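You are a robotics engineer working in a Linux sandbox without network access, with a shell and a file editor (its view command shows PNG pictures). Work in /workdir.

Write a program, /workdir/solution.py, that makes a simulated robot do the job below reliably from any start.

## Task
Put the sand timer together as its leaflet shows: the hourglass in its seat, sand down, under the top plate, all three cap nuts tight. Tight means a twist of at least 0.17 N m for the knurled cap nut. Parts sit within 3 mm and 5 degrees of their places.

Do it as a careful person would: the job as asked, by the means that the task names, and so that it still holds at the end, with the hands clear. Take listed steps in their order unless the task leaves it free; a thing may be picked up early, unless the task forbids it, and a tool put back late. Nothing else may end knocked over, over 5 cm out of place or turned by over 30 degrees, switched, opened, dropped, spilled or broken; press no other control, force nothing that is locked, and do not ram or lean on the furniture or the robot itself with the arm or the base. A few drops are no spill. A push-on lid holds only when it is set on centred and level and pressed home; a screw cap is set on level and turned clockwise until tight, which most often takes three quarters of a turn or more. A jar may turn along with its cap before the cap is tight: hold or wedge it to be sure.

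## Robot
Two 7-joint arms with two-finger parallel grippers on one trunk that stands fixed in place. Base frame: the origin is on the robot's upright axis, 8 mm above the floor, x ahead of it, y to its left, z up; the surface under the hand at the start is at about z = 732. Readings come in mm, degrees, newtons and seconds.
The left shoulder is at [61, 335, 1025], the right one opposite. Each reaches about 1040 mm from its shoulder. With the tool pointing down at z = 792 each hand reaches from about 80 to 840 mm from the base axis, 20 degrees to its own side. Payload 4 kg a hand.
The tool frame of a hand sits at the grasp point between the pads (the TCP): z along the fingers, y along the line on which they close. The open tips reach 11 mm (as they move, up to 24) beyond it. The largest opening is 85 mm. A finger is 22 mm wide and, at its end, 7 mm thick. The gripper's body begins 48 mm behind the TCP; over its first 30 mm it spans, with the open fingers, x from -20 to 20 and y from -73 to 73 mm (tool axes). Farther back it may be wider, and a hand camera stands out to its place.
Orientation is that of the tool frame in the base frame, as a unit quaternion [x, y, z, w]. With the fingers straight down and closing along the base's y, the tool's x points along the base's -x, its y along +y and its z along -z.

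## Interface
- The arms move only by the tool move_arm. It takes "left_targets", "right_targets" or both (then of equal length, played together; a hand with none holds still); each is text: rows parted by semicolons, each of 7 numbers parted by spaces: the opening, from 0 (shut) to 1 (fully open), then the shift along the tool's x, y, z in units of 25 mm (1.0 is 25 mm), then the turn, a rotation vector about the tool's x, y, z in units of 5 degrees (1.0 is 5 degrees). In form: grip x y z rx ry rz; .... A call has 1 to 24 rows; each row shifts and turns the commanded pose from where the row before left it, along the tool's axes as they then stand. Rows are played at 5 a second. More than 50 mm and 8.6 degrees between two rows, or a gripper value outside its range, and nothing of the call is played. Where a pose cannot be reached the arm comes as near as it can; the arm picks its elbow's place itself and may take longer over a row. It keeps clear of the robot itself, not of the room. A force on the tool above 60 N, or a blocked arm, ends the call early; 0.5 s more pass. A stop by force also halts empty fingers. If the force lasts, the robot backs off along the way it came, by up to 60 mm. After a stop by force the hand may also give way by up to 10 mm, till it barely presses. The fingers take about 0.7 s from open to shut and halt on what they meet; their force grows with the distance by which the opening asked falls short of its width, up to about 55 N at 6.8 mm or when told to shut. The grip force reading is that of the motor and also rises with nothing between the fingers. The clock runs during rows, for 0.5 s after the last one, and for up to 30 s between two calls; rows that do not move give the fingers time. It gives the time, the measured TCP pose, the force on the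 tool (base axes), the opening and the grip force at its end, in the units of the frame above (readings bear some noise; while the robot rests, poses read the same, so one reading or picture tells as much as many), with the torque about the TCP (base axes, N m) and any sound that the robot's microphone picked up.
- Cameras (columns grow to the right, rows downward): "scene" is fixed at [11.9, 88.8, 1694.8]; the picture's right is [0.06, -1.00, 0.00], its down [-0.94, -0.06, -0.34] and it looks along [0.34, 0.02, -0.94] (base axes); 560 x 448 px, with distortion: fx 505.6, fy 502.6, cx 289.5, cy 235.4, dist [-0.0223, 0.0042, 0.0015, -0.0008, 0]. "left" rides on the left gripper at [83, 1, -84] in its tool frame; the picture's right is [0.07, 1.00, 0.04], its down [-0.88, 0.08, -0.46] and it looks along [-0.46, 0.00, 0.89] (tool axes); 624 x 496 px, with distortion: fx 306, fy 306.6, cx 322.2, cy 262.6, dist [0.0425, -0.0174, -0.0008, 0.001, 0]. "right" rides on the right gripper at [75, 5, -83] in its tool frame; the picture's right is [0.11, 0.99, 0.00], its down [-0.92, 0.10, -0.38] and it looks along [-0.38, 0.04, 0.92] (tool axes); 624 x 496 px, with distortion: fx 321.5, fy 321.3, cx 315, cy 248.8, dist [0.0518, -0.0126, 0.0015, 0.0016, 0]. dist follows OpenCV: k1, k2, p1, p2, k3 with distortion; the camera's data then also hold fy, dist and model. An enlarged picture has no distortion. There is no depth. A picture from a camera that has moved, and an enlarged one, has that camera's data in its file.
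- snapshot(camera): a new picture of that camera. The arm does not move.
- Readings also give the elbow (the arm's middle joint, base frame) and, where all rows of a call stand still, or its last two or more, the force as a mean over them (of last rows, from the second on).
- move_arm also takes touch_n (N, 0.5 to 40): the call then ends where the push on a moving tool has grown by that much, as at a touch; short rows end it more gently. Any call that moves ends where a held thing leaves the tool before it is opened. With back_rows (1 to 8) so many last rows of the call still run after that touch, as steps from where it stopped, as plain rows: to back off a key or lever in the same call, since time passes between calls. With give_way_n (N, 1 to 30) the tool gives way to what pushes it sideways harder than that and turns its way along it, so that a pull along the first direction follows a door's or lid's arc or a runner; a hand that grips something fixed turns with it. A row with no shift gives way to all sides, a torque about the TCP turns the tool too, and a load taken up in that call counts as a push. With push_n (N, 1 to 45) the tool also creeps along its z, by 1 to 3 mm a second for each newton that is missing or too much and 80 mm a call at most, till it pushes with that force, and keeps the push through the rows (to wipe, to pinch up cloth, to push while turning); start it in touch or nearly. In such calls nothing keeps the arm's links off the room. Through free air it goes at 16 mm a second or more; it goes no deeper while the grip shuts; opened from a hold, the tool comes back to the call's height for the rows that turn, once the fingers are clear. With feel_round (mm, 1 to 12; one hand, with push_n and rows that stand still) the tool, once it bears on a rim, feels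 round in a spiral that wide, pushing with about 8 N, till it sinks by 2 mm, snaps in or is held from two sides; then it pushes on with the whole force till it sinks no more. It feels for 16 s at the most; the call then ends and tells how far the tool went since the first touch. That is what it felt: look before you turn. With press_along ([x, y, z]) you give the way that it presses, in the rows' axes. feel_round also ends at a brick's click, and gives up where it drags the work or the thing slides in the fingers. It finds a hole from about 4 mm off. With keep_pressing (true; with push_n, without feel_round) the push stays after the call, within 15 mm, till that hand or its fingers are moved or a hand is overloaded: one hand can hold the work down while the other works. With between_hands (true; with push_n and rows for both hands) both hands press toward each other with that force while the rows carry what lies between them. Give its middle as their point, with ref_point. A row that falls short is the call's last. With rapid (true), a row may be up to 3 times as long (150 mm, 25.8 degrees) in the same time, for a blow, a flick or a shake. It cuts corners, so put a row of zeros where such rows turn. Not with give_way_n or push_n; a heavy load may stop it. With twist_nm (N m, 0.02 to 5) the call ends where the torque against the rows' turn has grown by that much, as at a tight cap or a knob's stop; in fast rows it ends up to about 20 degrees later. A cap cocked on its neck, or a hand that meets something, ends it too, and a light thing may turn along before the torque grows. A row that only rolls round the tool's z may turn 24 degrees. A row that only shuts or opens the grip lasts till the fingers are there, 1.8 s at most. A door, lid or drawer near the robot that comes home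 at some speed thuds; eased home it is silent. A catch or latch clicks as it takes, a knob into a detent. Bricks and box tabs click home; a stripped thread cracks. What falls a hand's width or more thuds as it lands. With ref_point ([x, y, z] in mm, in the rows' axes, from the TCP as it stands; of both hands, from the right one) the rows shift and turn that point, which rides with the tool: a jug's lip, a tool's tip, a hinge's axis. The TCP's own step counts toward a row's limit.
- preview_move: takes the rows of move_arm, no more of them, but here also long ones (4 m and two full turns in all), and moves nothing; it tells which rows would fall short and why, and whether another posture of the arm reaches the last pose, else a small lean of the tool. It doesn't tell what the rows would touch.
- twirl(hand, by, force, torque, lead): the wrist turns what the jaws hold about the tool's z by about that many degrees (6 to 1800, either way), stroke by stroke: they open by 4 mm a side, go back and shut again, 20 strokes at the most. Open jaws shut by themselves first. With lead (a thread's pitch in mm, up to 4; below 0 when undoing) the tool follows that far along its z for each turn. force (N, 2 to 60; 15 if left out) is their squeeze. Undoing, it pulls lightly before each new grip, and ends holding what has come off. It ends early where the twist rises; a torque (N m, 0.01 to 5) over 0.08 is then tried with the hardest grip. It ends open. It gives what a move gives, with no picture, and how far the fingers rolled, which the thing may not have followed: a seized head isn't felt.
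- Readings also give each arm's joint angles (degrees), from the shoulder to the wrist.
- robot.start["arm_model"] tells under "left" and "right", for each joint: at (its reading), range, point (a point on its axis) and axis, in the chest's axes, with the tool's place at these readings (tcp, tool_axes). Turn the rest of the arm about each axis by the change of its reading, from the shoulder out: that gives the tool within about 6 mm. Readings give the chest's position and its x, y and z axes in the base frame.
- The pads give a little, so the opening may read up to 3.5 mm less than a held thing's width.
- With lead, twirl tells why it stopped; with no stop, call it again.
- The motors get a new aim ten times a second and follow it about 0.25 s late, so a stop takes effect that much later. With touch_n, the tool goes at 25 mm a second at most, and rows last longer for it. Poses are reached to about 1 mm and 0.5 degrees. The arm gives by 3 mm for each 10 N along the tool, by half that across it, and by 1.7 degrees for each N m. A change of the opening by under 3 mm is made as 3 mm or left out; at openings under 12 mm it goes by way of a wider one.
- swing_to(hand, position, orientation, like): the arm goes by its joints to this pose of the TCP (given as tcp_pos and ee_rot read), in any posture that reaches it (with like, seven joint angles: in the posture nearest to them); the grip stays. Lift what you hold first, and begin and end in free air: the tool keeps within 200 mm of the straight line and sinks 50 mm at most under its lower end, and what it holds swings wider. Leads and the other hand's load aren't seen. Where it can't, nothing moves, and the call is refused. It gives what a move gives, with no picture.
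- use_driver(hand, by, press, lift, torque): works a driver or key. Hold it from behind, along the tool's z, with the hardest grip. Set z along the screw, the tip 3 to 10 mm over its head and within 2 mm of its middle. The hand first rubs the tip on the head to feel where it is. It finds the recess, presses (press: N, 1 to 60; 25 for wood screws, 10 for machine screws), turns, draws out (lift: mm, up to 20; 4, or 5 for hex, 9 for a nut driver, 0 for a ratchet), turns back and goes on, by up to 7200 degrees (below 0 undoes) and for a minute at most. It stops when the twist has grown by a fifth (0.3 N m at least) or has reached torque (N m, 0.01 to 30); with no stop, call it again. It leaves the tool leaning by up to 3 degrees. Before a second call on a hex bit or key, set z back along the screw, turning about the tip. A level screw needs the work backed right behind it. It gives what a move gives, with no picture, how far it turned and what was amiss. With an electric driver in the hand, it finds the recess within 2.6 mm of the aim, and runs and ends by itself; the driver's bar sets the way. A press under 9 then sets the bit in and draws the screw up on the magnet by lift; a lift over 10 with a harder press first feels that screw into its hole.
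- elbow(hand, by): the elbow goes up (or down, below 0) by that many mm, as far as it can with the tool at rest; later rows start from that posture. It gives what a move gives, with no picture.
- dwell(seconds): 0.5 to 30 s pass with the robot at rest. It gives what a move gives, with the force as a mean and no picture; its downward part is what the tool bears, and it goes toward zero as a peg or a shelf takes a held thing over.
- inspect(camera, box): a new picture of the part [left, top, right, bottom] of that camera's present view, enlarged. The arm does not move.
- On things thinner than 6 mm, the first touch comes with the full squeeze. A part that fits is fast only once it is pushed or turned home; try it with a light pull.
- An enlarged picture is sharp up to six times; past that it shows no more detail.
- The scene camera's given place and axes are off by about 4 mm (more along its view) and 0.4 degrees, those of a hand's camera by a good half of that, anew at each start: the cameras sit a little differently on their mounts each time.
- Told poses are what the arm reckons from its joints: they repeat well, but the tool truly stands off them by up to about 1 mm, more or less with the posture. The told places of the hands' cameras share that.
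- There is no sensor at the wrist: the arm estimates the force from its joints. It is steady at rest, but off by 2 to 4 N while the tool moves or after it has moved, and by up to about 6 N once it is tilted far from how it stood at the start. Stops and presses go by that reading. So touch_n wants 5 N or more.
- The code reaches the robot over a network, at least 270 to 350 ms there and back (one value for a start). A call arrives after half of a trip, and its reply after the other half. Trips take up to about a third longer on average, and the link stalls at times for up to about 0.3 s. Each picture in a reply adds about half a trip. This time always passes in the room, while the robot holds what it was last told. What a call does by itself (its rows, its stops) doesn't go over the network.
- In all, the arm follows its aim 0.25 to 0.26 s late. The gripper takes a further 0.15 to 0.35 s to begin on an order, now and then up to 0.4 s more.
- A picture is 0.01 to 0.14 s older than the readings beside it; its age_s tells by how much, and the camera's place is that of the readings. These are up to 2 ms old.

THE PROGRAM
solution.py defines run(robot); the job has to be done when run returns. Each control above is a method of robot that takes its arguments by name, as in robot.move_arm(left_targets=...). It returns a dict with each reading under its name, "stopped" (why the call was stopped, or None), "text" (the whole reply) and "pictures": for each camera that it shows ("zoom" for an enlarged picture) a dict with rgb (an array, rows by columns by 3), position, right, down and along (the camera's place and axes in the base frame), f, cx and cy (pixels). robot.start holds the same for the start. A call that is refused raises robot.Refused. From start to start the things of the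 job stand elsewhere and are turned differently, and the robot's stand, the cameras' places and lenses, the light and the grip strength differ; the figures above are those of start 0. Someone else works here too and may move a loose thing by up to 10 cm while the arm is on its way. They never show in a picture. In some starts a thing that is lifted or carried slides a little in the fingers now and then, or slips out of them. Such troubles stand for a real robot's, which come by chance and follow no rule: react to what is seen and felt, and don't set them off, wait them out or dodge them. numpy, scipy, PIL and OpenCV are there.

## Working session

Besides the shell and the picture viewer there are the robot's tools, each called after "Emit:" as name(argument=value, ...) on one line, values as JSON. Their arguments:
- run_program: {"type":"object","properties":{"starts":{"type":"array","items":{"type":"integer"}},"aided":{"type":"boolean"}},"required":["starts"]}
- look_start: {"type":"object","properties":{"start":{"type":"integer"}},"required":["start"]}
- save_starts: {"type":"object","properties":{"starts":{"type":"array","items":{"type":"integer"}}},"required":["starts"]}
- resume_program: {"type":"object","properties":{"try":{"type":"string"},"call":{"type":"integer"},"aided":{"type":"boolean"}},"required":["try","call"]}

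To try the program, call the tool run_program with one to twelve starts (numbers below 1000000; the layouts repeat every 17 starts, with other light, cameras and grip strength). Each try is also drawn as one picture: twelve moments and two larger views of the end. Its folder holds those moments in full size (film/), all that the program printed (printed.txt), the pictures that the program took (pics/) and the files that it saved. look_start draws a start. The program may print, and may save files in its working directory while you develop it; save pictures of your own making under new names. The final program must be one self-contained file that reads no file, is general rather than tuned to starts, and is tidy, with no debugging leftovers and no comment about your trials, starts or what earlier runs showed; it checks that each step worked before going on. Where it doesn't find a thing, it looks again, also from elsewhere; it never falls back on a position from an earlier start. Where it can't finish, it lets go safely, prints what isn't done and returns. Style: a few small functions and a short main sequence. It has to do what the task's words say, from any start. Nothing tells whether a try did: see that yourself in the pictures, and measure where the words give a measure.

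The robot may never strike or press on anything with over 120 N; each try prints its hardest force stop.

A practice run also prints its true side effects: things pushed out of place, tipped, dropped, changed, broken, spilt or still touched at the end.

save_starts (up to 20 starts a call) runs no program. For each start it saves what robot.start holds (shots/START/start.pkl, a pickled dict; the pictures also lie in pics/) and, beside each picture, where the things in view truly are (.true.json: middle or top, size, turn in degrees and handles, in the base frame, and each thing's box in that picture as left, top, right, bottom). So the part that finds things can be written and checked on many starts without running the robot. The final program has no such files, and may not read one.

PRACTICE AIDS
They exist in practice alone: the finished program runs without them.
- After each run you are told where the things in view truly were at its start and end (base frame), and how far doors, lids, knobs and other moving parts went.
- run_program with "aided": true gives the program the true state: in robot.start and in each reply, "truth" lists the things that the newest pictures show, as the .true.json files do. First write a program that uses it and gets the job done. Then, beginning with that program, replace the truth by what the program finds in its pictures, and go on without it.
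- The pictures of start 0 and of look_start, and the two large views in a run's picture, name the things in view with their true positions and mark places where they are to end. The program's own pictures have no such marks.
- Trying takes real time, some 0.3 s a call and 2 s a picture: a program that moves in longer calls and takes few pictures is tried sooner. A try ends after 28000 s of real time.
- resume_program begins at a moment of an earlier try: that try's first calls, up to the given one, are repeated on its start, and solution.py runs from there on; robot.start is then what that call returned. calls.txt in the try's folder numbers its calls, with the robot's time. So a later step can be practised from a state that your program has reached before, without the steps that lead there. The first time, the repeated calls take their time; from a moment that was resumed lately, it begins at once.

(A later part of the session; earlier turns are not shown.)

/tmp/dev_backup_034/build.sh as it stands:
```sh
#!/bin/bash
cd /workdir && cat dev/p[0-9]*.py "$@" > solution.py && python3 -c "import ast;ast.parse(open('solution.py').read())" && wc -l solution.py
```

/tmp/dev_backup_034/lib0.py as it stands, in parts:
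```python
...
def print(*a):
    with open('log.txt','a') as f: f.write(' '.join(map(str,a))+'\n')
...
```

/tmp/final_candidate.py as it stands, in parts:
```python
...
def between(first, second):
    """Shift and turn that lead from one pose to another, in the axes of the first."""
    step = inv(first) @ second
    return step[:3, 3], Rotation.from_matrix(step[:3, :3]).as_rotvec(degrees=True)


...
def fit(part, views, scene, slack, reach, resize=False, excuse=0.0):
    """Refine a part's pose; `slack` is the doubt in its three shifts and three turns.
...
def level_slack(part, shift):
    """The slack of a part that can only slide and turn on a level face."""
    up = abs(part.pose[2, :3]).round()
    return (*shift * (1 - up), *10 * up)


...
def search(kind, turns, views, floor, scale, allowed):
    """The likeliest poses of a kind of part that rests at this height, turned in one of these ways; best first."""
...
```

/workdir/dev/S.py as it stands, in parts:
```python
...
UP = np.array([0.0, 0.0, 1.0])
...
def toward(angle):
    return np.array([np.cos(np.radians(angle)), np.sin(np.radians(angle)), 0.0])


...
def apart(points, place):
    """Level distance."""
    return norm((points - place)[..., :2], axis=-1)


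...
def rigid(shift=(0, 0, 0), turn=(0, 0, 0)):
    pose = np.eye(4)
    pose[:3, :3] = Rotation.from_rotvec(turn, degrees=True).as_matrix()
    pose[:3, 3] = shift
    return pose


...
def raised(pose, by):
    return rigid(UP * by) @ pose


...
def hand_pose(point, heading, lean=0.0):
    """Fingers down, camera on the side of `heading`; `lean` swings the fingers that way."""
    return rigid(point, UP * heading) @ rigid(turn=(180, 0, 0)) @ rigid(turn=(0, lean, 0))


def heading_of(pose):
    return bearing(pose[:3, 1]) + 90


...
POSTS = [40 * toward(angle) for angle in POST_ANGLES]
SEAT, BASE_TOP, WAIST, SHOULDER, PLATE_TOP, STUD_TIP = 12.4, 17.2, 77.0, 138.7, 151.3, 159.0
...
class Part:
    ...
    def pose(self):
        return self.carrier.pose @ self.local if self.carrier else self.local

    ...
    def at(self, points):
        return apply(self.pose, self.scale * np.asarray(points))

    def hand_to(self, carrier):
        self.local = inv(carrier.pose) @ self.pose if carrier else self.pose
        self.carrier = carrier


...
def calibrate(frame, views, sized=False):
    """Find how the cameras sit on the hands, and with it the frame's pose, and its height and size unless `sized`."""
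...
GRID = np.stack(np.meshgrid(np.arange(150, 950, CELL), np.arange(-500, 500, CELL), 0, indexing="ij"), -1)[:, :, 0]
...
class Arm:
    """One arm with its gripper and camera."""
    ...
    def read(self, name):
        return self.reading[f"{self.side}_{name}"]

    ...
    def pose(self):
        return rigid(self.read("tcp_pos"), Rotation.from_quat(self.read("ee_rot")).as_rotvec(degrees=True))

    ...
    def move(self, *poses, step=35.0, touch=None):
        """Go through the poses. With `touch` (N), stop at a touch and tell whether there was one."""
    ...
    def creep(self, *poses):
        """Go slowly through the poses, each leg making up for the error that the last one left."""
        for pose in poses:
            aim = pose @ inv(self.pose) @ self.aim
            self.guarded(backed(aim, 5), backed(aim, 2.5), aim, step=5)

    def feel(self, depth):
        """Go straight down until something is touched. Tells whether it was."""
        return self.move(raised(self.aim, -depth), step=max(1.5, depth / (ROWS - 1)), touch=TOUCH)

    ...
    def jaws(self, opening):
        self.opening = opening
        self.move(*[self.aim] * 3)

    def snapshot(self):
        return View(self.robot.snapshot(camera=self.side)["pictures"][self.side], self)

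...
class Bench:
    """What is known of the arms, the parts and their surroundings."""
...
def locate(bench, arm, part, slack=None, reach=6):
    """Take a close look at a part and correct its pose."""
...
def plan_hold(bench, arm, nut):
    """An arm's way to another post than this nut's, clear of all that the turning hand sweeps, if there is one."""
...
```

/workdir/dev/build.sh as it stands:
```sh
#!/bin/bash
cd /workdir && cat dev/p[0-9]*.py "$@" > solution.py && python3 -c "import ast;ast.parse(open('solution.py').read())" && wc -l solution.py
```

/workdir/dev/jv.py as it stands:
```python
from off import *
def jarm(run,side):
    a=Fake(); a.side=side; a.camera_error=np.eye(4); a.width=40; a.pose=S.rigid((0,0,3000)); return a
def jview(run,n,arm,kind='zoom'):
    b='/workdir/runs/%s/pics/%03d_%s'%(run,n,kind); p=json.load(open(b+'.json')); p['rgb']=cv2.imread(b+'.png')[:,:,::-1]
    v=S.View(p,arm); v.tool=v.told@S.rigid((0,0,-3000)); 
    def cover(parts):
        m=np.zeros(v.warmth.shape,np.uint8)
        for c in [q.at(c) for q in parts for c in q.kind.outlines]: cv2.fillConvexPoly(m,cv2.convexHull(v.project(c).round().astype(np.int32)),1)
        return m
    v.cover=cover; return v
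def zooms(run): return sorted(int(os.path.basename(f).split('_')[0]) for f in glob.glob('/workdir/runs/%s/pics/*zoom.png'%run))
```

View /tmp/a.png

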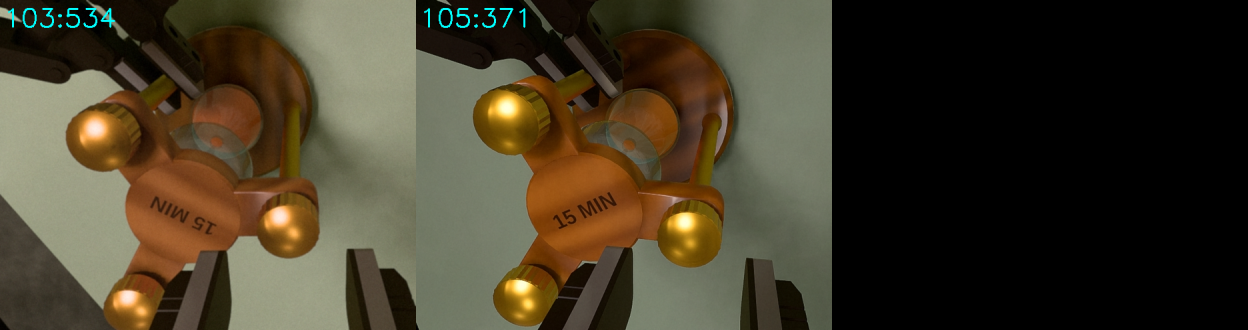

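```bash
cd /workdir; cat > dev/kick.py <<'EOF'


def run(robot):
    np.set_printoptions(precision=1, suppress=True)
    robot.start['pictures']['right'] = robot.snapshot(camera='right')['pictures']['right']
    arm = Arm(robot, 'right'); arm.opening = 0
    def truth():
        T = {t['name'][-5:]: t for t in robot.snapshot(camera='right').get('truth', [])}
        return T
    base = arm.pose.copy(); base[:2, 3] = (535.0, -81.6)
    rng = np.random.default_rng(1); T0 = truth()
    for off in (0, 0, 0, 0, 0, 0, .8, .8, .8, .8, 1.4, 1.4, 1.4, 1.4, 1.4, 1.4, 2, 2, 2, 2):
        ref = base[:3, 3].copy(); goal = rigid(off * toward(rng.uniform(0, 360))) @ base
        arm.move(raised(goal, 4), goal, step=5); hit = arm.feel(24); at = arm.pose.copy(); T1 = truth()
        arm.move(arm.aim @ rigid(turn=(0, 0, -45)), step=5); base[:2, 3] = arm.pose[:2, 3]
        arm.move(raised(arm.aim, 10), step=3); T2 = truth()
        print(off, 'err %.1f z %.1f' % (apart(at[:3, 3], ref), at[2, 3]), 'frame', np.subtract(T1['frame']['centre'], T0['frame']['centre']),
              'glass yaw', T1['glass']['yaw'] - T0['glass']['yaw'] - T1['frame']['yaw'] + T0['frame']['yaw'], 'z', T1['glass']['centre'][2],
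              '| after', np.subtract(T2['frame']['centre'], T1['frame']['centre']), T2['frame']['tilt'])
        T0 = T2
        if T2['frame']['tilt'] or T2['glass']['centre'][2] > 826: return
EOF
dev/build.sh dev/kick.py
```

```text
1226 solution.py
```

Emit:
resume_program(try="037_start111", call=175, aided=true)

```text
start 111: the program ran to its end; ended at 593 s after 122 calls; force stops 0; side effects: st nut2 is still touched; picture: runs/040_start111/film.png
truly, at the start (base frame, mm): sand timer frame middle [530.0, -42.0, 826.0], turned 66.0 degrees; hourglass middle [392.0, -64.0, 811.0], turned -117.0 degrees; three-armed top plate middle [487.0, 122.0, 750.0], turned -42.0 degrees; knurled cap nut middle [308.0, 70.0, 752.0], turned 132.0 degrees; knurled cap nut middle [330.0, -211.0, 752.0], turned -93.0 degrees; knurled cap nut middle [397.0, -172.0, 752.0], turned 167.0 degrees; demo reel box middle [352.0, 207.0, 751.0], turned 5.0 degrees; yellow video plug middle [474.0, -410.0, 750.0], turned -110.0 degrees; leaflet middle [728.0, -69.0, 877.0], turned -83.0 degrees; business card box middle [466.0, 295.0, 752.0], turned -16.0 degrees; yellow video lead middle [373.0, -466.0, 747.0]; red mailer right inner wall middle [524.0, 408.0, 745.0], turned to 0.0 degrees (shut 90.0, open 0.0); red mailer right front ear middle [405.0, 421.0, 745.0], turned to -0.0 degrees (shut 90.0, open 0.0); yellow video plug middle [497.0, -563.0, 750.0], turned -121.0 degrees; red mailer right wall top middle [504.0, 436.0, 745.0], turned to 0.0 degrees (shut 90.0, open 0.0)
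truly, at the end (base frame, mm): sand timer frame middle [499.0, -69.0, 826.0], turned 132.0 degrees; hourglass middle [499.0, -70.0, 824.0], turned -6.0 degrees; three-armed top plate middle [497.0, -61.0, 893.0], turned 12.0 degrees; knurled cap nut middle [385.0, 29.0, 752.0], turned 135.0 degrees; knurled cap nut middle [330.0, -211.0, 752.0], turned -93.0 degrees; knurled cap nut middle [530.0, -81.0, 923.0], turned -153.0 degrees; leaflet middle [728.0, -69.0, 877.0], turned -83.0 degrees; red mailer front wall middle [332.0, 521.0, 745.0], turned to 0.0 degrees (shut 90.0, open 0.0); red mailer middle [406.0, 573.0, 745.0], turned -54.0 degrees; red mailer right front ear middle [405.0, 421.0, 745.0], turned to -0.0 degrees (shut 90.0, open 0.0); red mailer right outer wall middle [483.0, 465.0, 745.0], turned to -0.0 degrees (shut 90.0, open 0.0); red mailer back wall middle [480.0, 626.0, 745.0], turned to -0.0 degrees (shut 90.0, open 0.0); red mailer right wall top middle [504.0, 436.0, 745.0], turned to 0.0 degrees (shut 90.0, open 0.0); red mailer left front ear middle [261.0, 622.0, 745.0], turned to -0.0 degrees (shut 90.0, open 0.0); red mailer left outer wall middle [328.0, 682.0, 745.0], turned to -0.0 degrees (shut 90.0, open 0.0); red mailer right back ear middle [551.0, 525.0, 745.0], turned to 0.0 degrees (shut 90.0, open 0.0)
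truly, parts that move: red mailer right inner wall turns from 90 (shut) to 0 (open) degrees: 0 at the start, 0 to 0 on the way, 0 at the end; red mailer right front ear turns from 90 (shut) to 0 (open) degrees: -0 at the start, -0 to -0 on the way, -0 at the end; red mailer right wall top turns from 90 (shut) to 0 (open) degrees: 0 at the start, 0 to 0 on the way, 0 at the end; red mailer front wall turns from 90 (shut) to 0 (open) degrees: 0 at the start, 0 to 0 on the way, 0 at the end; red mailer right outer wall turns from 90 (shut) to 0 (open) degrees: -0 at the start, -0 to -0 on the way, -0 at the end; red mailer back wall turns from 90 (shut) to 0 (open) degrees: -0 at the start, -0 to -0 on the way, -0 at the end; red mailer left front ear turns from 90 (shut) to 0 (open) degrees: -0 at the start, -0 to -0 on the way, -0 at the end; red mailer left outer wall turns from 90 (shut) to 0 (open) degrees: -0 at the start, -0 to -0 on the way, -0 at the end
0 err 0.2 z 932.2 frame [0. 0. 0.] glass yaw 0.0 z 824.0 | after [-26. -15.   0.] 0
0 err 0.6 z 934.4 frame [0. 0. 0.] glass yaw 0.0 z 824.0 | after [ -6. -13.   0.] 0
0 err 1.0 z 934.2 frame [0. 0. 0.] glass yaw 0.0 z 824.0 | after [0. 0. 0.] 0
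0 err 0.9 z 934.2 frame [0. 0. 0.] glass yaw 0.0 z 824.0 | after [0. 0. 0.] 0
0 err 0.7 z 934.3 frame [0. 0. 0.] glass yaw 0.0 z 824.0 | after [0. 0. 0.] 0
0 err 0.6 z 932.3 frame [0. 0. 0.] glass yaw 0.0 z 824.0 | after [0. 0. 0.] 0
0.8 err 0.9 z 932.5 frame [0. 0. 0.] glass yaw 0.0 z 824.0 | after [0. 0. 0.] 0
0.8 err 0.8 z 932.5 frame [0. 0. 0.] glass yaw 0.0 z 824.0 | after [0. 0. 0.] 0
0.8 err 1.2 z 932.4 frame [0. 0. 0.] glass yaw 0.0 z 824.0 | after [0. 0. 0.] 0
0.8 err 1.0 z 932.5 frame [0. 0. 0.] glass yaw 0.0 z 824.0 | after [0. 0. 0.] 0
1.4 err 1.4 z 931.1 frame [0. 0. 0.] glass yaw 0.0 z 824.0 | after [0. 0. 0.] 0
1.4 err 1.4 z 931.0 frame [0. 0. 0.] glass yaw 0.0 z 824.0 | after [0. 0. 0.] 0
1.4 err 1.3 z 930.9 frame [0. 0. 0.] glass yaw 0.0 z 824.0 | after [0. 0. 0.] 0
1.4 err 1.9 z 926.8 frame [0. 0. 0.] glass yaw 0.0 z 824.0 | after [0. 0. 0.] 0
1.4 err 1.6 z 926.6 frame [0. 0. 0.] glass yaw 0.0 z 824.0 | after [0. 0. 0.] 0
1.4 err 1.3 z 927.1 frame [0. 0. 0.] glass yaw 0.0 z 824.0 | after [0. 0. 0.] 0
2 err 2.1 z 926.7 frame [0. 0. 0.] glass yaw 0.0 z 824.0 | after [0. 0. 0.] 0
2 err 1.9 z 925.3 frame [1. 0. 0.] glass yaw 0.0 z 824.0 | after [-1.  0.  0.] 0
2 err 2.2 z 925.4 frame [1. 0. 0.] glass yaw 0.0 z 824.0 | after [0. 0. 0.] 0
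2 err 1.7 z 925.2 frame [0. 0. 0.] glass yaw 0.0 z 824.0 | after [0. 0. 0.] 0
```

```bash
cd /workdir; cat > dev/stub111.py <<'EOF'


def stub(robot):
    np.set_printoptions(precision=1, suppress=True)
    for c in ('left', 'right'):
        if c not in robot.start['pictures']: robot.start['pictures'][c] = robot.snapshot(camera=c)['pictures'][c]
    bench = Bench(robot); f = bench.frame
    f.local, f.scale, bench.measured = rigid((530.6, -41.2, 743.9), UP * 276), 1.031, True
    bench.helper, bench.worker = bench.arms; arm = bench.worker; arm.opening = 0
    for p, z in zip(bench.parts[1:3], (SEAT, SHOULDER)):
        p.local, p.scale, p.carrier = rigid(UP * z * f.scale), f.scale, f; bench.finished.append(p)
    for p, at in zip(bench.parts[3:], ((0, 0), (385, 29), (330, -211))): p.local, p.scale = rigid((*at, 743.9)), f.scale
    nut = bench.parts[3]; nut.local = rigid(arm.pose[:3, 3] - UP * 27, UP * (heading_of(arm.pose) + 180)); nut.hand_to(arm)
    bench.leaflet, bench.clutter = rigid((660, -77, 744), UP * 7), np.array([[352, 207, 800.]])
    bench.room = np.where(apart(GRID, np.array([400, -100, 0])) < 60, 60., 0)
    for a, e in zip(bench.arms, ERRS): a.camera_error = np.array(e)
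    return bench, arm, nut
EOF
cd dev; python3 - >> stub111.py <<'EOF'
from jv import *
run='037_start111'; R=jarm(run,'right'); Lf=jarm(run,'left')
f=S.Part(S.FRAME,S.rigid((530.6,-41.2,743.9),S.UP*276),1.031)
V=[jview(run,n,R) for n in zooms(run)[:6]]+[jview(run,n,Lf,'left') for n in (10,13,15,18)]
S.calibrate(f,V,sized=True); S.calibrate(f,V,sized=True); print(f.place,f.yaw,f.at(S.POSTS[0]),file=sys.stderr)
print('ERRS =',[Lf.camera_error.tolist(),R.camera_error.tolist()])
EOF
cd ..; cat > dev/kick.py <<'EOF'


def run(robot):
    bench, arm, nut = stub(robot); f = bench.frame; holder = bench.helper
    def truth():
        return {t['name'][-5:]: t for t in robot.snapshot(camera='right').get('truth', [])}
    base = arm.pose.copy(); base[:2, 3] = (535.0, -81.6)
    locate(bench, arm, f); s0 = f.at(POSTS[0])
    holder.opening = 26; way = plan_hold(bench, holder, nut); holder.move(way[0]); holder.creep(*way[1:]); holder.jaws(0)
    rng = np.random.default_rng(1)
    for off, held in [(o, h) for h in (1, 0) for o in (0, .8, 1.3, 1.3, 1.3, 1.3, 1.3, 1.3, 1.3, 1.3, 1.3, 1.3)]:
        if not held: holder.jaws(22)
        locate(bench, arm, f); ref = rigid(f.at(POSTS[0]) - s0) @ base; goal = rigid(off * toward(rng.uniform(0, 360))) @ ref
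        T0 = truth(); arm.move(raised(goal, 4), goal, step=5); arm.feel(24); at = arm.pose.copy(); F = arm.read('wrist_force'); T1 = truth()
        if not held: holder.jaws(0)
        arm.move(arm.aim @ rigid(turn=(0, 0, -45)), step=5)
        stuck = arm.move(raised(arm.aim, 10), step=1.5, touch=10)
        print(held, off, 'err %.1f z %.1f' % (apart(at[:3, 3], ref[:3, 3]), at[2, 3]), F, 'fr', np.subtract(T1['frame']['centre'], T0['frame']['centre']),
              'gyaw', T1['glass']['yaw'] - T0['glass']['yaw'], 'z', T1['glass']['centre'][2], 'stuck' if stuck else '')
        if stuck or T1['glass']['centre'][2] > 826: return
        arm.move(raised(ref, 6), step=5)
EOF
dev/build.sh dev/stub111.py dev/kick.py
```

```text
1244 solution.py[530.68 -41.12 743.9 ] -83.89471551192447 [535.06 -82.12 743.9 ]
```

Emit:
resume_program(try="037_start111", call=175, aided=true)

```text
start 111: the program crashed; ended at 689 s after 196 calls; force stops 0; side effects: st frame is still touched; picture: runs/041_start111/film.png
truly, at the start (base frame, mm): sand timer frame middle [530.0, -42.0, 826.0], turned 66.0 degrees; hourglass middle [392.0, -64.0, 811.0], turned -117.0 degrees; three-armed top plate middle [487.0, 122.0, 750.0], turned -42.0 degrees; knurled cap nut middle [308.0, 70.0, 752.0], turned 132.0 degrees; knurled cap nut middle [330.0, -211.0, 752.0], turned -93.0 degrees; knurled cap nut middle [397.0, -172.0, 752.0], turned 167.0 degrees; demo reel box middle [352.0, 207.0, 751.0], turned 5.0 degrees; yellow video plug middle [474.0, -410.0, 750.0], turned -110.0 degrees; leaflet middle [728.0, -69.0, 877.0], turned -83.0 degrees; business card box middle [466.0, 295.0, 752.0], turned -16.0 degrees; yellow video lead middle [373.0, -466.0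, 747.0]; red mailer right inner wall middle [524.0, 408.0, 745.0], turned to 0.0 degrees (shut 90.0, open 0.0); red mailer right front ear middle [405.0, 421.0, 745.0], turned to -0.0 degrees (shut 90.0, open 0.0); yellow video plug middle [497.0, -563.0, 750.0], turned -121.0 degrees; red mailer right wall top middle [504.0, 436.0, 745.0], turned to 0.0 degrees (shut 90.0, open 0.0)
truly, at the end (base frame, mm): sand timer frame middle [532.0, -35.0, 826.0], turned 74.0 degrees; hourglass middle [533.0, -35.0, 824.0], turned -60.0 degrees; three-armed top plate middle [539.0, -29.0, 893.0], turned -47.0 degrees; knurled cap nut middle [385.0, 29.0, 752.0], turned 135.0 degrees; knurled cap nut middle [330.0, -211.0, 752.0], turned -93.0 degrees; knurled cap nut middle [510.0, -20.0, 910.0], turned 139.0 degrees; leaflet middle [728.0, -69.0, 877.0], turned -83.0 degrees; demo reel box middle [352.0, 207.0, 751.0], turned 5.0 degrees; business card box middle [466.0, 295.0, 752.0], turned -16.0 degrees; yellow video plug middle [474.0, -410.0, 750.0], turned -110.0 degrees; red mailer right inner wall middle [524.0, 408.0, 745.0], turned to 0.0 degrees (shut 90.0, open 0.0)
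truly, parts that move: red mailer right inner wall turns from 90 (shut) to 0 (open) degrees: 0 at the start, 0 to 0 on the way, 0 at the end; red mailer right front ear turns from 90 (shut) to 0 (open) degrees: -0 at the start, -0 to -0 on the way, -0 at the end; red mailer right wall top turns from 90 (shut) to 0 (open) degrees: 0 at the start, 0 to 0 on the way, 0 at the end; red mailer front wall turns from 90 (shut) to 0 (open) degrees: 0 at the start, 0 to 0 on the way, 0 at the end; red mailer right outer wall turns from 90 (shut) to 0 (open) degrees: -0 at the start, -0 to -0 on the way, -0 at the end; red mailer back wall turns from 90 (shut) to 0 (open) degrees: -0 at the start, -0 to -0 on the way, -0 at the end; red mailer left front ear turns from 90 (shut) to 0 (open) degrees: -0 at the start, -0 to -0 on the way, -0 at the end; red mailer left outer wall turns from 90 (shut) to 0 (open) degrees: -0 at the start, -0 to -0 on the way, -0 at the end
1 0 err 0.5 z 932.7 [-0.6, -0.3, -4.4] fr [0. 0. 0.] gyaw 4.0 z 824.0 
1 0.8 err 0.7 z 932.5 [1.7, -1.0, 0.4] fr [0. 0. 0.] gyaw 4.0 z 824.0 
1 1.3 err 2.2 z 934.4 [-0.6, -2.5, -0.5] fr [1. 0. 0.] gyaw 0.0 z 824.0 
1 1.3 err 0.7 z 934.6 [-1.3, -2.2, -1.1] fr [0. 0. 0.] gyaw 0.0 z 824.0 
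1 1.3 err 1.2 z 937.3 [-0.8, -2.0, 1.5] fr [ 0. -1.  0.] gyaw 0.0 z 824.0 
1 1.3 err 1.0 z 937.3 [-0.7, -2.0, 1.1] fr [0. 0. 0.] gyaw 0.0 z 824.0 
1 1.3 err 1.6 z 937.3 [-0.4, -1.3, 0.5] fr [0. 0. 0.] gyaw 0.0 z 824.0 
1 1.3 err 0.8 z 937.3 [-2.3, -1.8, 1.4] fr [0. 0. 0.] gyaw 0.0 z 824.0 
1 1.3 err 1.3 z 937.8 [-0.7, -1.4, 1.3] fr [0. 0. 0.] gyaw 0.0 z 824.0 
1 1.3 err 1.1 z 937.8 [-1.7, -0.8, 1.2] fr [0. 0. 0.] gyaw 0.0 z 824.0 
1 1.3 err 1.8 z 937.7 [-0.3, -1.0, 0.9] fr [0. 0. 0.] gyaw 0.0 z 824.0 
1 1.3 err 1.1 z 937.7 [0.0, -0.1, 1.3] fr [0. 0. 0.] gyaw 0.0 z 824.0 
0 0 err 0.3 z 937.7 [1.1, -0.5, 0.1] fr [0. 0. 0.] gyaw 0.0 z 824.0 
0 0.8 err 1.3 z 937.7 [-1.8, -1.5, 0.8] fr [0. 0. 0.] gyaw 0.0 z 824.0 
0 1.3 err 2.1 z 937.6 [-0.2, -0.6, 0.8] fr [0. 0. 0.] gyaw 0.0 z 824.0 
0 1.3 err 0.9 z 937.8 [-0.8, -1.0, 0.8] fr [0. 0. 0.] gyaw 0.0 z 824.0 
0 1.3 err 1.0 z 939.6 [-1.0, -1.2, 0.3] fr [0. 0. 0.] gyaw 0.0 z 824.0 
0 1.3 err 1.2 z 939.9 [-0.3, -2.0, -0.3] fr [0. 0. 0.] gyaw 0.0 z 824.0 
0 1.3 err 1.3 z 942.2 [-1.2, -1.9, 0.3] fr [0. 0. 0.] gyaw 0.0 z 824.0 
0 1.3 err 0.9 z 942.2 [-0.8, -1.7, -0.5] fr [0. 0. 0.] gyaw 0.0 z 824.0 
0 1.3 err 1.1 z 942.1 [-1.5, -0.8, 0.1] fr [0. 0. 0.] gyaw 0.0 z 824.0 
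Traceback (most recent call last):
  File "solution.py", line 1244, in run
    arm.move(raised(ref, 6), step=5)
    ~~~~~~~~^^^^^^^^^^^^^^^^^^^^^^^^
  File "solution.py", line 573, in move
    raise Trouble(f"the {self.side} arm did not arrive: {why or 'out of reach'}")
<run_path>.Trouble: the right arm did not arrive: stopped in row 6 (right hand): the held thing left the tool; the commanded pose is now the measured one
```

```bash
cd /workdir; cp /tmp/final_candidate.py solution.py; cd dev; cat > t25.py <<'EOF'
from jv import *
import re
RUNS={102:(385,70,817,-161,740,902),103:(485,-51,808,-90,739,885),104:(527,-165,807,115,738,884),106:(476,-211,824,153,747,911),110:(471,-160,827,-7,754,909),111:(530,-42,826,66,752,908),113:(351,83,816,9,742,898)}
for s,(x,y,zm,yaw,n0,n1) in RUNS.items():
    run='037_start%d'%s; sc=(n1-n0)/151.3; arm=jarm(run,'right'); Z=zooms(run)
    calls=[l.split() for l in open('/workdir/runs/%s/calls.txt'%run)]; ins=[int(c[0]) for c in calls if c[3]=='inspect']; pic=dict(zip(ins,Z)); name={int(c[0]):c[3] for c in calls}
    f=S.Part(S.FRAME,S.rigid((x,y,n0-8.2*sc),S.UP*(yaw+90)),sc)
    V=[jview(run,n,arm) for n in Z[:6]]; S.calibrate(f,V,sized=True); S.calibrate(f,V,sized=True)
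    g=S.Part(S.HOURGLASS,S.rigid(S.UP*S.SEAT*sc),sc,f); p=S.Part(S.PLATE,S.rigid(S.UP*S.SHOULDER*sc),sc,f); seat=p.local
    tw=[c for c in name if name[c]=='twirl']; out=[]; nuts={}
    pairs=[c for c in ins if c+1 in ins and c>tw[0]-22]
    for k,c in enumerate(pairs):
        if s==111 and c>300: break
        v,w=jview(run,pic[c],arm),jview(run,pic[c+1],arm)
        ray=w.told[:3,:3]@np.append((w.size/2-w.centre)/w.focal,1); hit=w.told[:3,3]+ray*(n1-w.told[2,3])/ray[2]
        j=int(np.argmin(S.apart(f.at(S.POSTS),hit))); final=any(t in tw and t-1 in tw for t in range(c-3,c))
        n=nuts.get(j) or S.Part(S.NUT,S.rigid(sc*(S.POSTS[j]+S.UP*(156 if k==0 else 152.5))),sc,f)
        scene=[f,g,p,n]+[m for m in nuts.values() if m is not n]
        b=f.local
        for _ in range(2): q=S.fit(f,[v],scene,S.level_slack(f,4),6,excuse=.7)
        if q<.6: f.local=b; continue
        if k==0:
            qq=S.fit(p,[v],scene,(1,1,4,4,4,2),6,excuse=.7); d=S.between(seat,p.local); out.append('plate dz %.1f tilt %.1f q%.2f |'%(d[0][2],np.hypot(*d[1][:2]),qq)); p.local=seat
            S.fit(p,[v],scene,S.level_slack(p,4),6)
        if final:
            l0=n.local; S.fit(n,[w],scene,(.2,.2,3,0,0,0),3,excuse=.7); g1=n.local[2,3]-151.3*sc
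            b=f.local; n.local=l0; S.fit(f,[v],scene,(4,4,1,2,2,10),4); t=S.between(b,f.local)[1]; S.fit(n,[w],scene,(.2,.2,3,0,0,0),3,excuse=.7); g2=n.local[2,3]-151.3*sc; f.local=b
            out.append('%d: %.1f/%.1f (tilt %.1f)'%(j,g1,g2,np.hypot(*t[:2]))); n.local=S.rigid(sc*(S.POSTS[j]+S.UP*151.3)); nuts[j]=n
    print(s,*out)
EOF
python3 t25.py; python3 - <<'EOF'
import glob,re
out=[]
for f in sorted(glob.glob('/workdir/runs/029*/log.txt')+glob.glob('/workdir/runs/03[34]*/log.txt')):
    L=open(f).read().split('\n'); g=[]
    for i,l in enumerate(L):
        if 'tighten>let_go>jaws' in l and 'FIT cap' in L[i-1]:
            m=re.search(r'at \[([^\]]*)\].* s(\S+)',L[i-1]); g.append('%.1f'%(float(m.group(1).split()[2])-151.3*float(m.group(2))))
    out.append('/'.join(g))
print(*out)
EOF
```

```text
102 plate dz 0.6 tilt 0.6 q0.95 | 2: 1.2/0.3 (tilt 0.4) 1: 0.4/0.6 (tilt 0.2) 0: 0.7/0.9 (tilt 0.2)
103 plate dz 0.2 tilt 0.2 q0.99 | 2: 1.1/0.7 (tilt 0.1) 1: 2.3/1.1 (tilt 0.4) 1: 2.2/0.6 (tilt 0.3) 1: 0.9/0.5 (tilt 0.1) 0: 1.1/0.8 (tilt 0.0)
104 plate dz -0.0 tilt 0.3 q1.00 | 2: 0.4/0.6 (tilt 0.2) 0: 0.9/-0.4 (tilt 0.5) 1: 0.4/-0.1 (tilt 0.1)
106 plate dz 0.5 tilt 0.0 q1.00 | 2: 0.9/1.2 (tilt 0.5) 1: 1.4/1.0 (tilt 0.2) 0: 1.1/0.6 (tilt 0.1)
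110 plate dz 0.3 tilt 0.5 q0.98 | 0: 0.1/0.6 (tilt 0.3) 1: 0.1/0.3 (tilt 0.0) 2: 0.7/1.0 (tilt 0.1)
111 plate dz 4.0 tilt 3.5 q1.00 | 1: 2.4/2.0 (tilt 0.3) 1: 2.4/1.9 (tilt 0.4)
113 plate dz 0.5 tilt 0.4 q1.00 | 1: 0.1/0.5 (tilt 0.4) 2: 0.9/1.0 (tilt 0.2) 0: 0.4/0.6 (tilt 0.1)
1.0/0.8/0.7 0.1/0.3/0.4 1.1/1.0/-0.3 0.1/0.7/0.2 1.3/1.2/0.9 0.2/1.0/0.2 0.5/0.2/0.5 1.2/1.4/0.7 0.3 1.1/1.0/1.3 1.1/0.7/0.7 1.3/0.8/1.4 0.6/0.9/1.4 0.7/0.7/0.7 1.0/0.0/0.2 0.9/0.7/-0.2 0.9/0.4/0.1 0.0/0.7/0.6 0.9/-0.1/0.9 0.7/1.2/0.0 0.8/0.7/0.3 0.4/0.9/1.2 1.4/0.9/0.5 0.8/0.6/0.8
```

```bash
cd /workdir; cat > dev/line.py <<'EOF'


def run(robot):
    np.set_printoptions(precision=2, suppress=True)
    robot.start['pictures']['left'] = robot.snapshot(camera='left')['pictures']['left']
    arm = Arm(robot, 'left'); rng = np.random.default_rng(2); R = {}
    for trial in range(14):
        goal = hand_pose((rng.uniform(380, 560), rng.uniform(200, 330), rng.uniform(930, 950)), rng.uniform(-50, 50))
        err = lambda: apart(arm.pose[:3, 3], goal[:3, 3])
        for mode in ('old', 0.3, 0.6):
            arm.move(rigid((4, 0, 24)) @ goal, raised(goal, 24), step=10); arm.creep(raised(goal, 17), raised(goal, 11))
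            if mode == 'old':
                arm.move(raised(arm.aim, -12), step=1.5, touch=6); R.setdefault(mode, []).append(err())
            else:
                for k in range(8):
                    e = (goal - arm.pose)[:3, 3] * mode
                    arm.move(rigid((*e[:2], -1.5)) @ arm.aim)
                    if k > 5: R.setdefault(mode, []).append(err())
    for m, v in R.items(): print(m, np.percentile(v, [25, 50, 75, 90, 100]))
EOF
dev/build.sh dev/line.py
```

```text
1224 solution.py
```

Emit:
resume_program(try="034_start91", call=289)

```text
start 91: the program ran to its end; ended at 1088 s after 366 calls; force stops 0; side effects: none; picture: runs/042_start91/film.png
truly, at the start (base frame, mm): 
truly, at the end (base frame, mm): 
truly, parts that move: red mailer right inner wall turns from 90 (shut) to 0 (open) degrees: 0 at the start, 0 to 0 on the way, 0 at the end; red mailer right wall top turns from 90 (shut) to 0 (open) degrees: 0 at the start, 0 to 0 on the way, 0 at the end; red mailer right outer wall turns from 90 (shut) to 0 (open) degrees: -0 at the start, -0 to -0 on the way, -0 at the end; red mailer right front ear turns from 90 (shut) to 0 (open) degrees: -0 at the start, -0 to -0 on the way, -0 at the end; red mailer right back ear turns from 90 (shut) to 0 (open) degrees: 0 at the start, 0 to 0 on the way, 0 at the end; red mailer right lid wing turns from 90 (shut) to 0 (open) degrees: 0 at the start, 0 to 0 on the way, 0 at the end; red mailer front wall turns from 90 (shut) to 0 (open) degrees: 0 at the start, 0 to 0 on the way, 0 at the end; red mailer back wall turns from 90 (shut) to 0 (open) degrees: -0 at the start, -0 to -0 on the way, -0 at the end
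old [0.36 0.46 0.55 0.77 0.93]
0.3 [0.16 0.26 0.45 0.57 0.71]
0.6 [0.26 0.39 0.58 0.76 1.01]
```

```bash
cd /workdir && dev/build.sh && md5sum solution.py /tmp/final_candidate.py runs/037_start102/solution.py; wc -l solution.py; ls dev
```

```text
1205 solution.py
9464fedb47bd28d60887c48bcace1cca  solution.py
9464fedb47bd28d60887c48bcace1cca  /tmp/final_candidate.py
9464fedb47bd28d60887c48bcace1cca  runs/037_start102/solution.py
1205 solution.py
S.py
a.png
b.png
build.sh
cam.py
catch.py
cent.py
collect.py
dbg.py
decoy.py
drop.py
ed.py
feels.py
flip.py
jv.py
kick.py
lg.sh
lib0.py
line.py
m0.png
m1.png
mont.py
mz.py
off.py
p0_head.py
p1_models.py
p2_view.py
p3_vision.py
p4_arm.py
p5_bench.py
p6_handling.py
p7_steps.py
pair.py
ramp.py
recheck.py
replay.py
shape.py
slips.py
stub111.py
t1.py
t10.py
t11.py
t12.py
t13.py
t14.py
t15.py
t16.py
t17.py
t18.py
t19.py
t2.py
t20.py
t21.py
t22.py
t23.py
t24.py
t25.py
t3.py
t4.py
t5.py
t6.py
t7.py
t8.py
t9.py
truth.py
```

```bash
cd /workdir && cat dev/p7*.py
```

```text
# ---------------------------------------------------------------- the steps

SWEEP = lathe((3, 30), (44, 52), (70, 72), (104, 106), (150, 106))   # the room that a hand needs to turn a nut


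def on_the_thread(bench, arm):
    """Lift the held nut. If the frame comes along, the thread has taken the nut, and both are lowered again."""
    frame, stand = bench.frame, bench.frame.pose
    arm.move(raised(arm.aim, 22), step=5)
    score = fit(frame, [arm.close_up(frame.surface)], bench.parts, level_slack(frame, 4), 6)
    frame.local = stand
    return score < 0.7 and arm.feel(28)


def mount(bench, part, seat):
    """Lower the held part to `seat` on the frame, feeling round for the place where it sinks."""
    arm, frame = bench.worker, bench.frame
    sink = part.kind.sink * part.scale
    enough = {HOURGLASS: 0.6, PLATE: 0.8, NUT: 0.35}[part.kind] * sink

    def hand(x=0.0, y=0.0, z=0.0):
        return frame.pose @ seat @ rigid((x, y, sink + z)) @ inv(part.local)

    def look():
        arm.move(at_height(arm.aim, hand(z=24)[2, 3]), hand(x=55 * (part.kind is PLATE), z=24), step=10)
        locate(bench, arm, frame)
        check_hold(bench, arm, part)

    def sunk(x, y):
        arm.creep(*[hand(x, y, z) for z in (17, 11)])
        if not arm.feel(sink + 21):
            raise Trouble(f"there is nothing under the {part.kind.name}")
        return hand()[2, 3] - arm.pose[2, 3]

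    if part.kind is NUT:    # it sinks so little that the height of its underside is felt first, beside the bore
        look()
        part.local = part.local @ rigid(UP * np.clip(sunk(0, 4.3 * part.scale), -8, 8))
    for x, y in ((0, 0), (1.3, 0), (-1.3, 0), (0, 1.3), (0, -1.3), (2.6, 0), (-2.6, 0)):
        look()
        if sunk(x, y) > enough or (part.kind is NUT and on_the_thread(bench, arm)):
            break
    else:
        raise Trouble(f"the {part.kind.name} does not go into its place")
    part.carrier, part.local = frame, seat
    let_go(bench, arm)


def over(bench, arm, point):
    """The fingertips at a point on the frame, turned so that the camera sees it against the table, not the wood."""
    inward = bearing(bench.frame.place - point)
    return backed(hand_pose(point, inward + np.clip(wrap(arm.outward(point) - inward), -90, 90)), TIP)


def install(bench, part, put):
    """Fetch a part, put it on the frame, see that it sits right and, if it is a nut, tighten it."""
    arm, frame = bench.worker, bench.frame
    if part.carrier is frame:
        make_way(bench, arm)
        travel(bench, arm, over(bench, arm, part.place))
    else:
        fetch(bench, part)
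        put(bench, part)
    seat = part.local
    locate(bench, arm, frame)
    locate(bench, arm, part)
    shift, turn = between(seat, part.local)
    if norm(shift) > 2.5 or norm(turn) > 3:
        part.local = seat
        raise Trouble(f"the {part.kind.name} does not sit right")
    if part.kind is not PLATE:
        part.local = seat
    if part.kind is NUT:
        tighten(bench, part)
    bench.finished.append(part)


def handiest(bench, part, seats):
    """Of seats that differ only by a turn, the one that leaves the wrist least twisted."""
    return min(seats, key=lambda seat: abs(bench.worker.twist(bench.frame.pose @ seat @ inv(part.local))))


def put_hourglass(bench, glass):
    arm, frame = bench.worker, bench.frame
    side = bearing(glass.place - frame.place)
    seats = [rigid(UP * SEAT * frame.scale, UP * (side + turn - frame.yaw)) for turn in (75, -75)]
    seat = handiest(bench, glass, seats)
    lookout = rigid(min(apart(glass.place, frame.place), 190) * toward(side) + UP * 40)
    arm.move(lookout @ frame.pose @ seat @ inv(glass.local), step=12)
    locate(bench, arm, frame)
    check_hold(bench, arm, glass)
    travel(bench, arm, frame.pose @ seat @ inv(glass.local))
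    mount(bench, glass, seat)


def put_plate(bench, plate):
    frame = bench.frame
    seat = handiest(bench, plate, [rigid(UP * SHOULDER * frame.scale, UP * turn) for turn in POST_ANGLES])
    travel(bench, bench.worker, frame.pose @ seat @ rigid((55, 0, 0)) @ inv(plate.local))
    mount(bench, plate, seat)


def put_nut(bench, nut):
    frame = bench.frame
    free = [post for post in POSTS if all(apart(frame.at(post), part.place) > 20 for part in bench.finished)]
    post = min(free, key=lambda post: apart(frame.at(post), nut.place))
    place = frame.scale * (post + UP * (STUD_TIP - NUT.sink))
    seat = rigid(place, UP * (heading_of(over(bench, bench.worker, frame.at(post))) + 180 - frame.yaw))
    travel(bench, bench.worker, frame.pose @ seat @ inv(nut.local))
    mount(bench, nut, seat)


def plan_hold(bench, arm, nut):
    """An arm's way to another post than this nut's, clear of all that the turning hand sweeps, if there is one."""
    frame, options = bench.frame, []
    sweep = (*nut.place[:2], frame.at(UP * PLATE_TOP)[2]) + rings(SWEEP, 36)
    posts = frame.at(POSTS + UP * WAIST)
    for post in posts[apart(posts, nut.place) > 20]:
        points = bench.obstacles()
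        points = np.vstack([points[(apart(points, post) > 6) | (abs(points[:, 2] - post[2]) > 50)], sweep])
        for lean, turn in itertools.product((65, 80), range(-90, 91, 10)):
            way = bench.approach(backed(hand_pose(post, bearing(frame.place - post) + turn, lean), 13))
            room = clearance(way[1:], arm.opening, points) if all(map(arm.likes, way)) else 0
            if room > 2:
                options.append((min(room, 12) - abs(turn) / 20 - lean / 5, way))
    return next((way for _, way in sorted(options, key=lambda option: -option[0]) if arm.reaches(*way)), None)


def hold_frame(bench, nut):
    """Bring one hand over the nut and let the other grip a post. Gives the two in this order."""
    frame = bench.frame
    for turner, holder in ((bench.worker, bench.helper), (bench.helper, bench.worker)):
        make_way(bench, turner)
        travel(bench, turner, over(bench, turner, nut.place))
        locate(bench, turner, frame)
        holder.opening = 26
        way = plan_hold(bench, holder, nut)
        if way:
            holder.move(way[0])
            locate(bench, turner, frame)
            holder.creep(*way[1:])
            holder.jaws(0)
            check_width(holder, FRAME, frame.scale)
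            return turner, holder
    raise Trouble("no post is within reach")


def tighten(bench, nut):
    """With the frame held, turn the nut down until it is tight."""
    arm, holder = hold_frame(bench, nut)

    def on_nut():
        return over(bench, arm, nut.at(NUT.grasps[0]))

    def gap_under_nut():
        arm.opening = NUT.width * nut.scale + 12
        arm.move(at_height(arm.aim, on_nut()[2, 3] + 30), raised(on_nut(), 30), step=10)
        locate(bench, arm, bench.frame)
        locate(bench, arm, nut, (0.2, 0.2, 3, 0, 0, 0), reach=3)
        return nut.local[2, 3] - PLATE_TOP * nut.scale

    gap_under_nut()
    for torque in TORQUES:
        arm.creep(*[raised(on_nut(), height) for height in (18, 6, 0)])
        tight = arm.screw(900, torque) and arm.screw(90, torque)
        gap = gap_under_nut()
        if tight:
            break
    let_go(bench, holder)
    park(bench, holder)
    if not tight or gap > 2:
        raise Trouble("the nut does not come down tight on the plate")


def withdraw(bench, on_the_spot):
    """Put down what is held, let go of everything else and take the hands away."""
    for arm in (bench.worker, bench.helper):
        if bench.load(arm) and arm.width > EMPTY and not on_the_spot:
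            set_down(bench, arm)
        else:
            let_go(bench, arm)
    for arm in (bench.helper, bench.worker):
        park(bench, arm)


def assemble(bench):
    """Look at the whole table and do what is still to be done."""
    survey(bench)
    if not bench.measured:
        measure(bench)
    if bench.plate.carrier is not bench.frame:    # until the plate guards it, the hourglass can be knocked out again
        bench.finished.clear()
    for part, put in zip(bench.parts[1:], (put_hourglass, put_plate, put_nut, put_nut, put_nut)):
        if part not in bench.finished:
            install(bench, part, put)


def attempt(bench, step, *arguments):
    """Tells whether a step went through."""
    try:
        step(bench, *arguments)
    except (Trouble, bench.robot.Refused) as trouble:
        print(f"Trouble: {trouble}.")
        return False
    return True


def run(robot):
    bench = Bench(robot)
    for _ in range(ATTEMPTS):
        assembled = attempt(bench, assemble)
        hands_clear = any(attempt(bench, withdraw, retry > 2) for retry in range(7))
        if assembled or not hands_clear or bench.worker.reading["t"] > PATIENCE:
            break
    left = [part.kind.name for part in bench.parts[1:] if part not in bench.finished]
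    print(f"Not done: fitting the {', '.join(left)}." if left else "The sand timer is assembled.")
```

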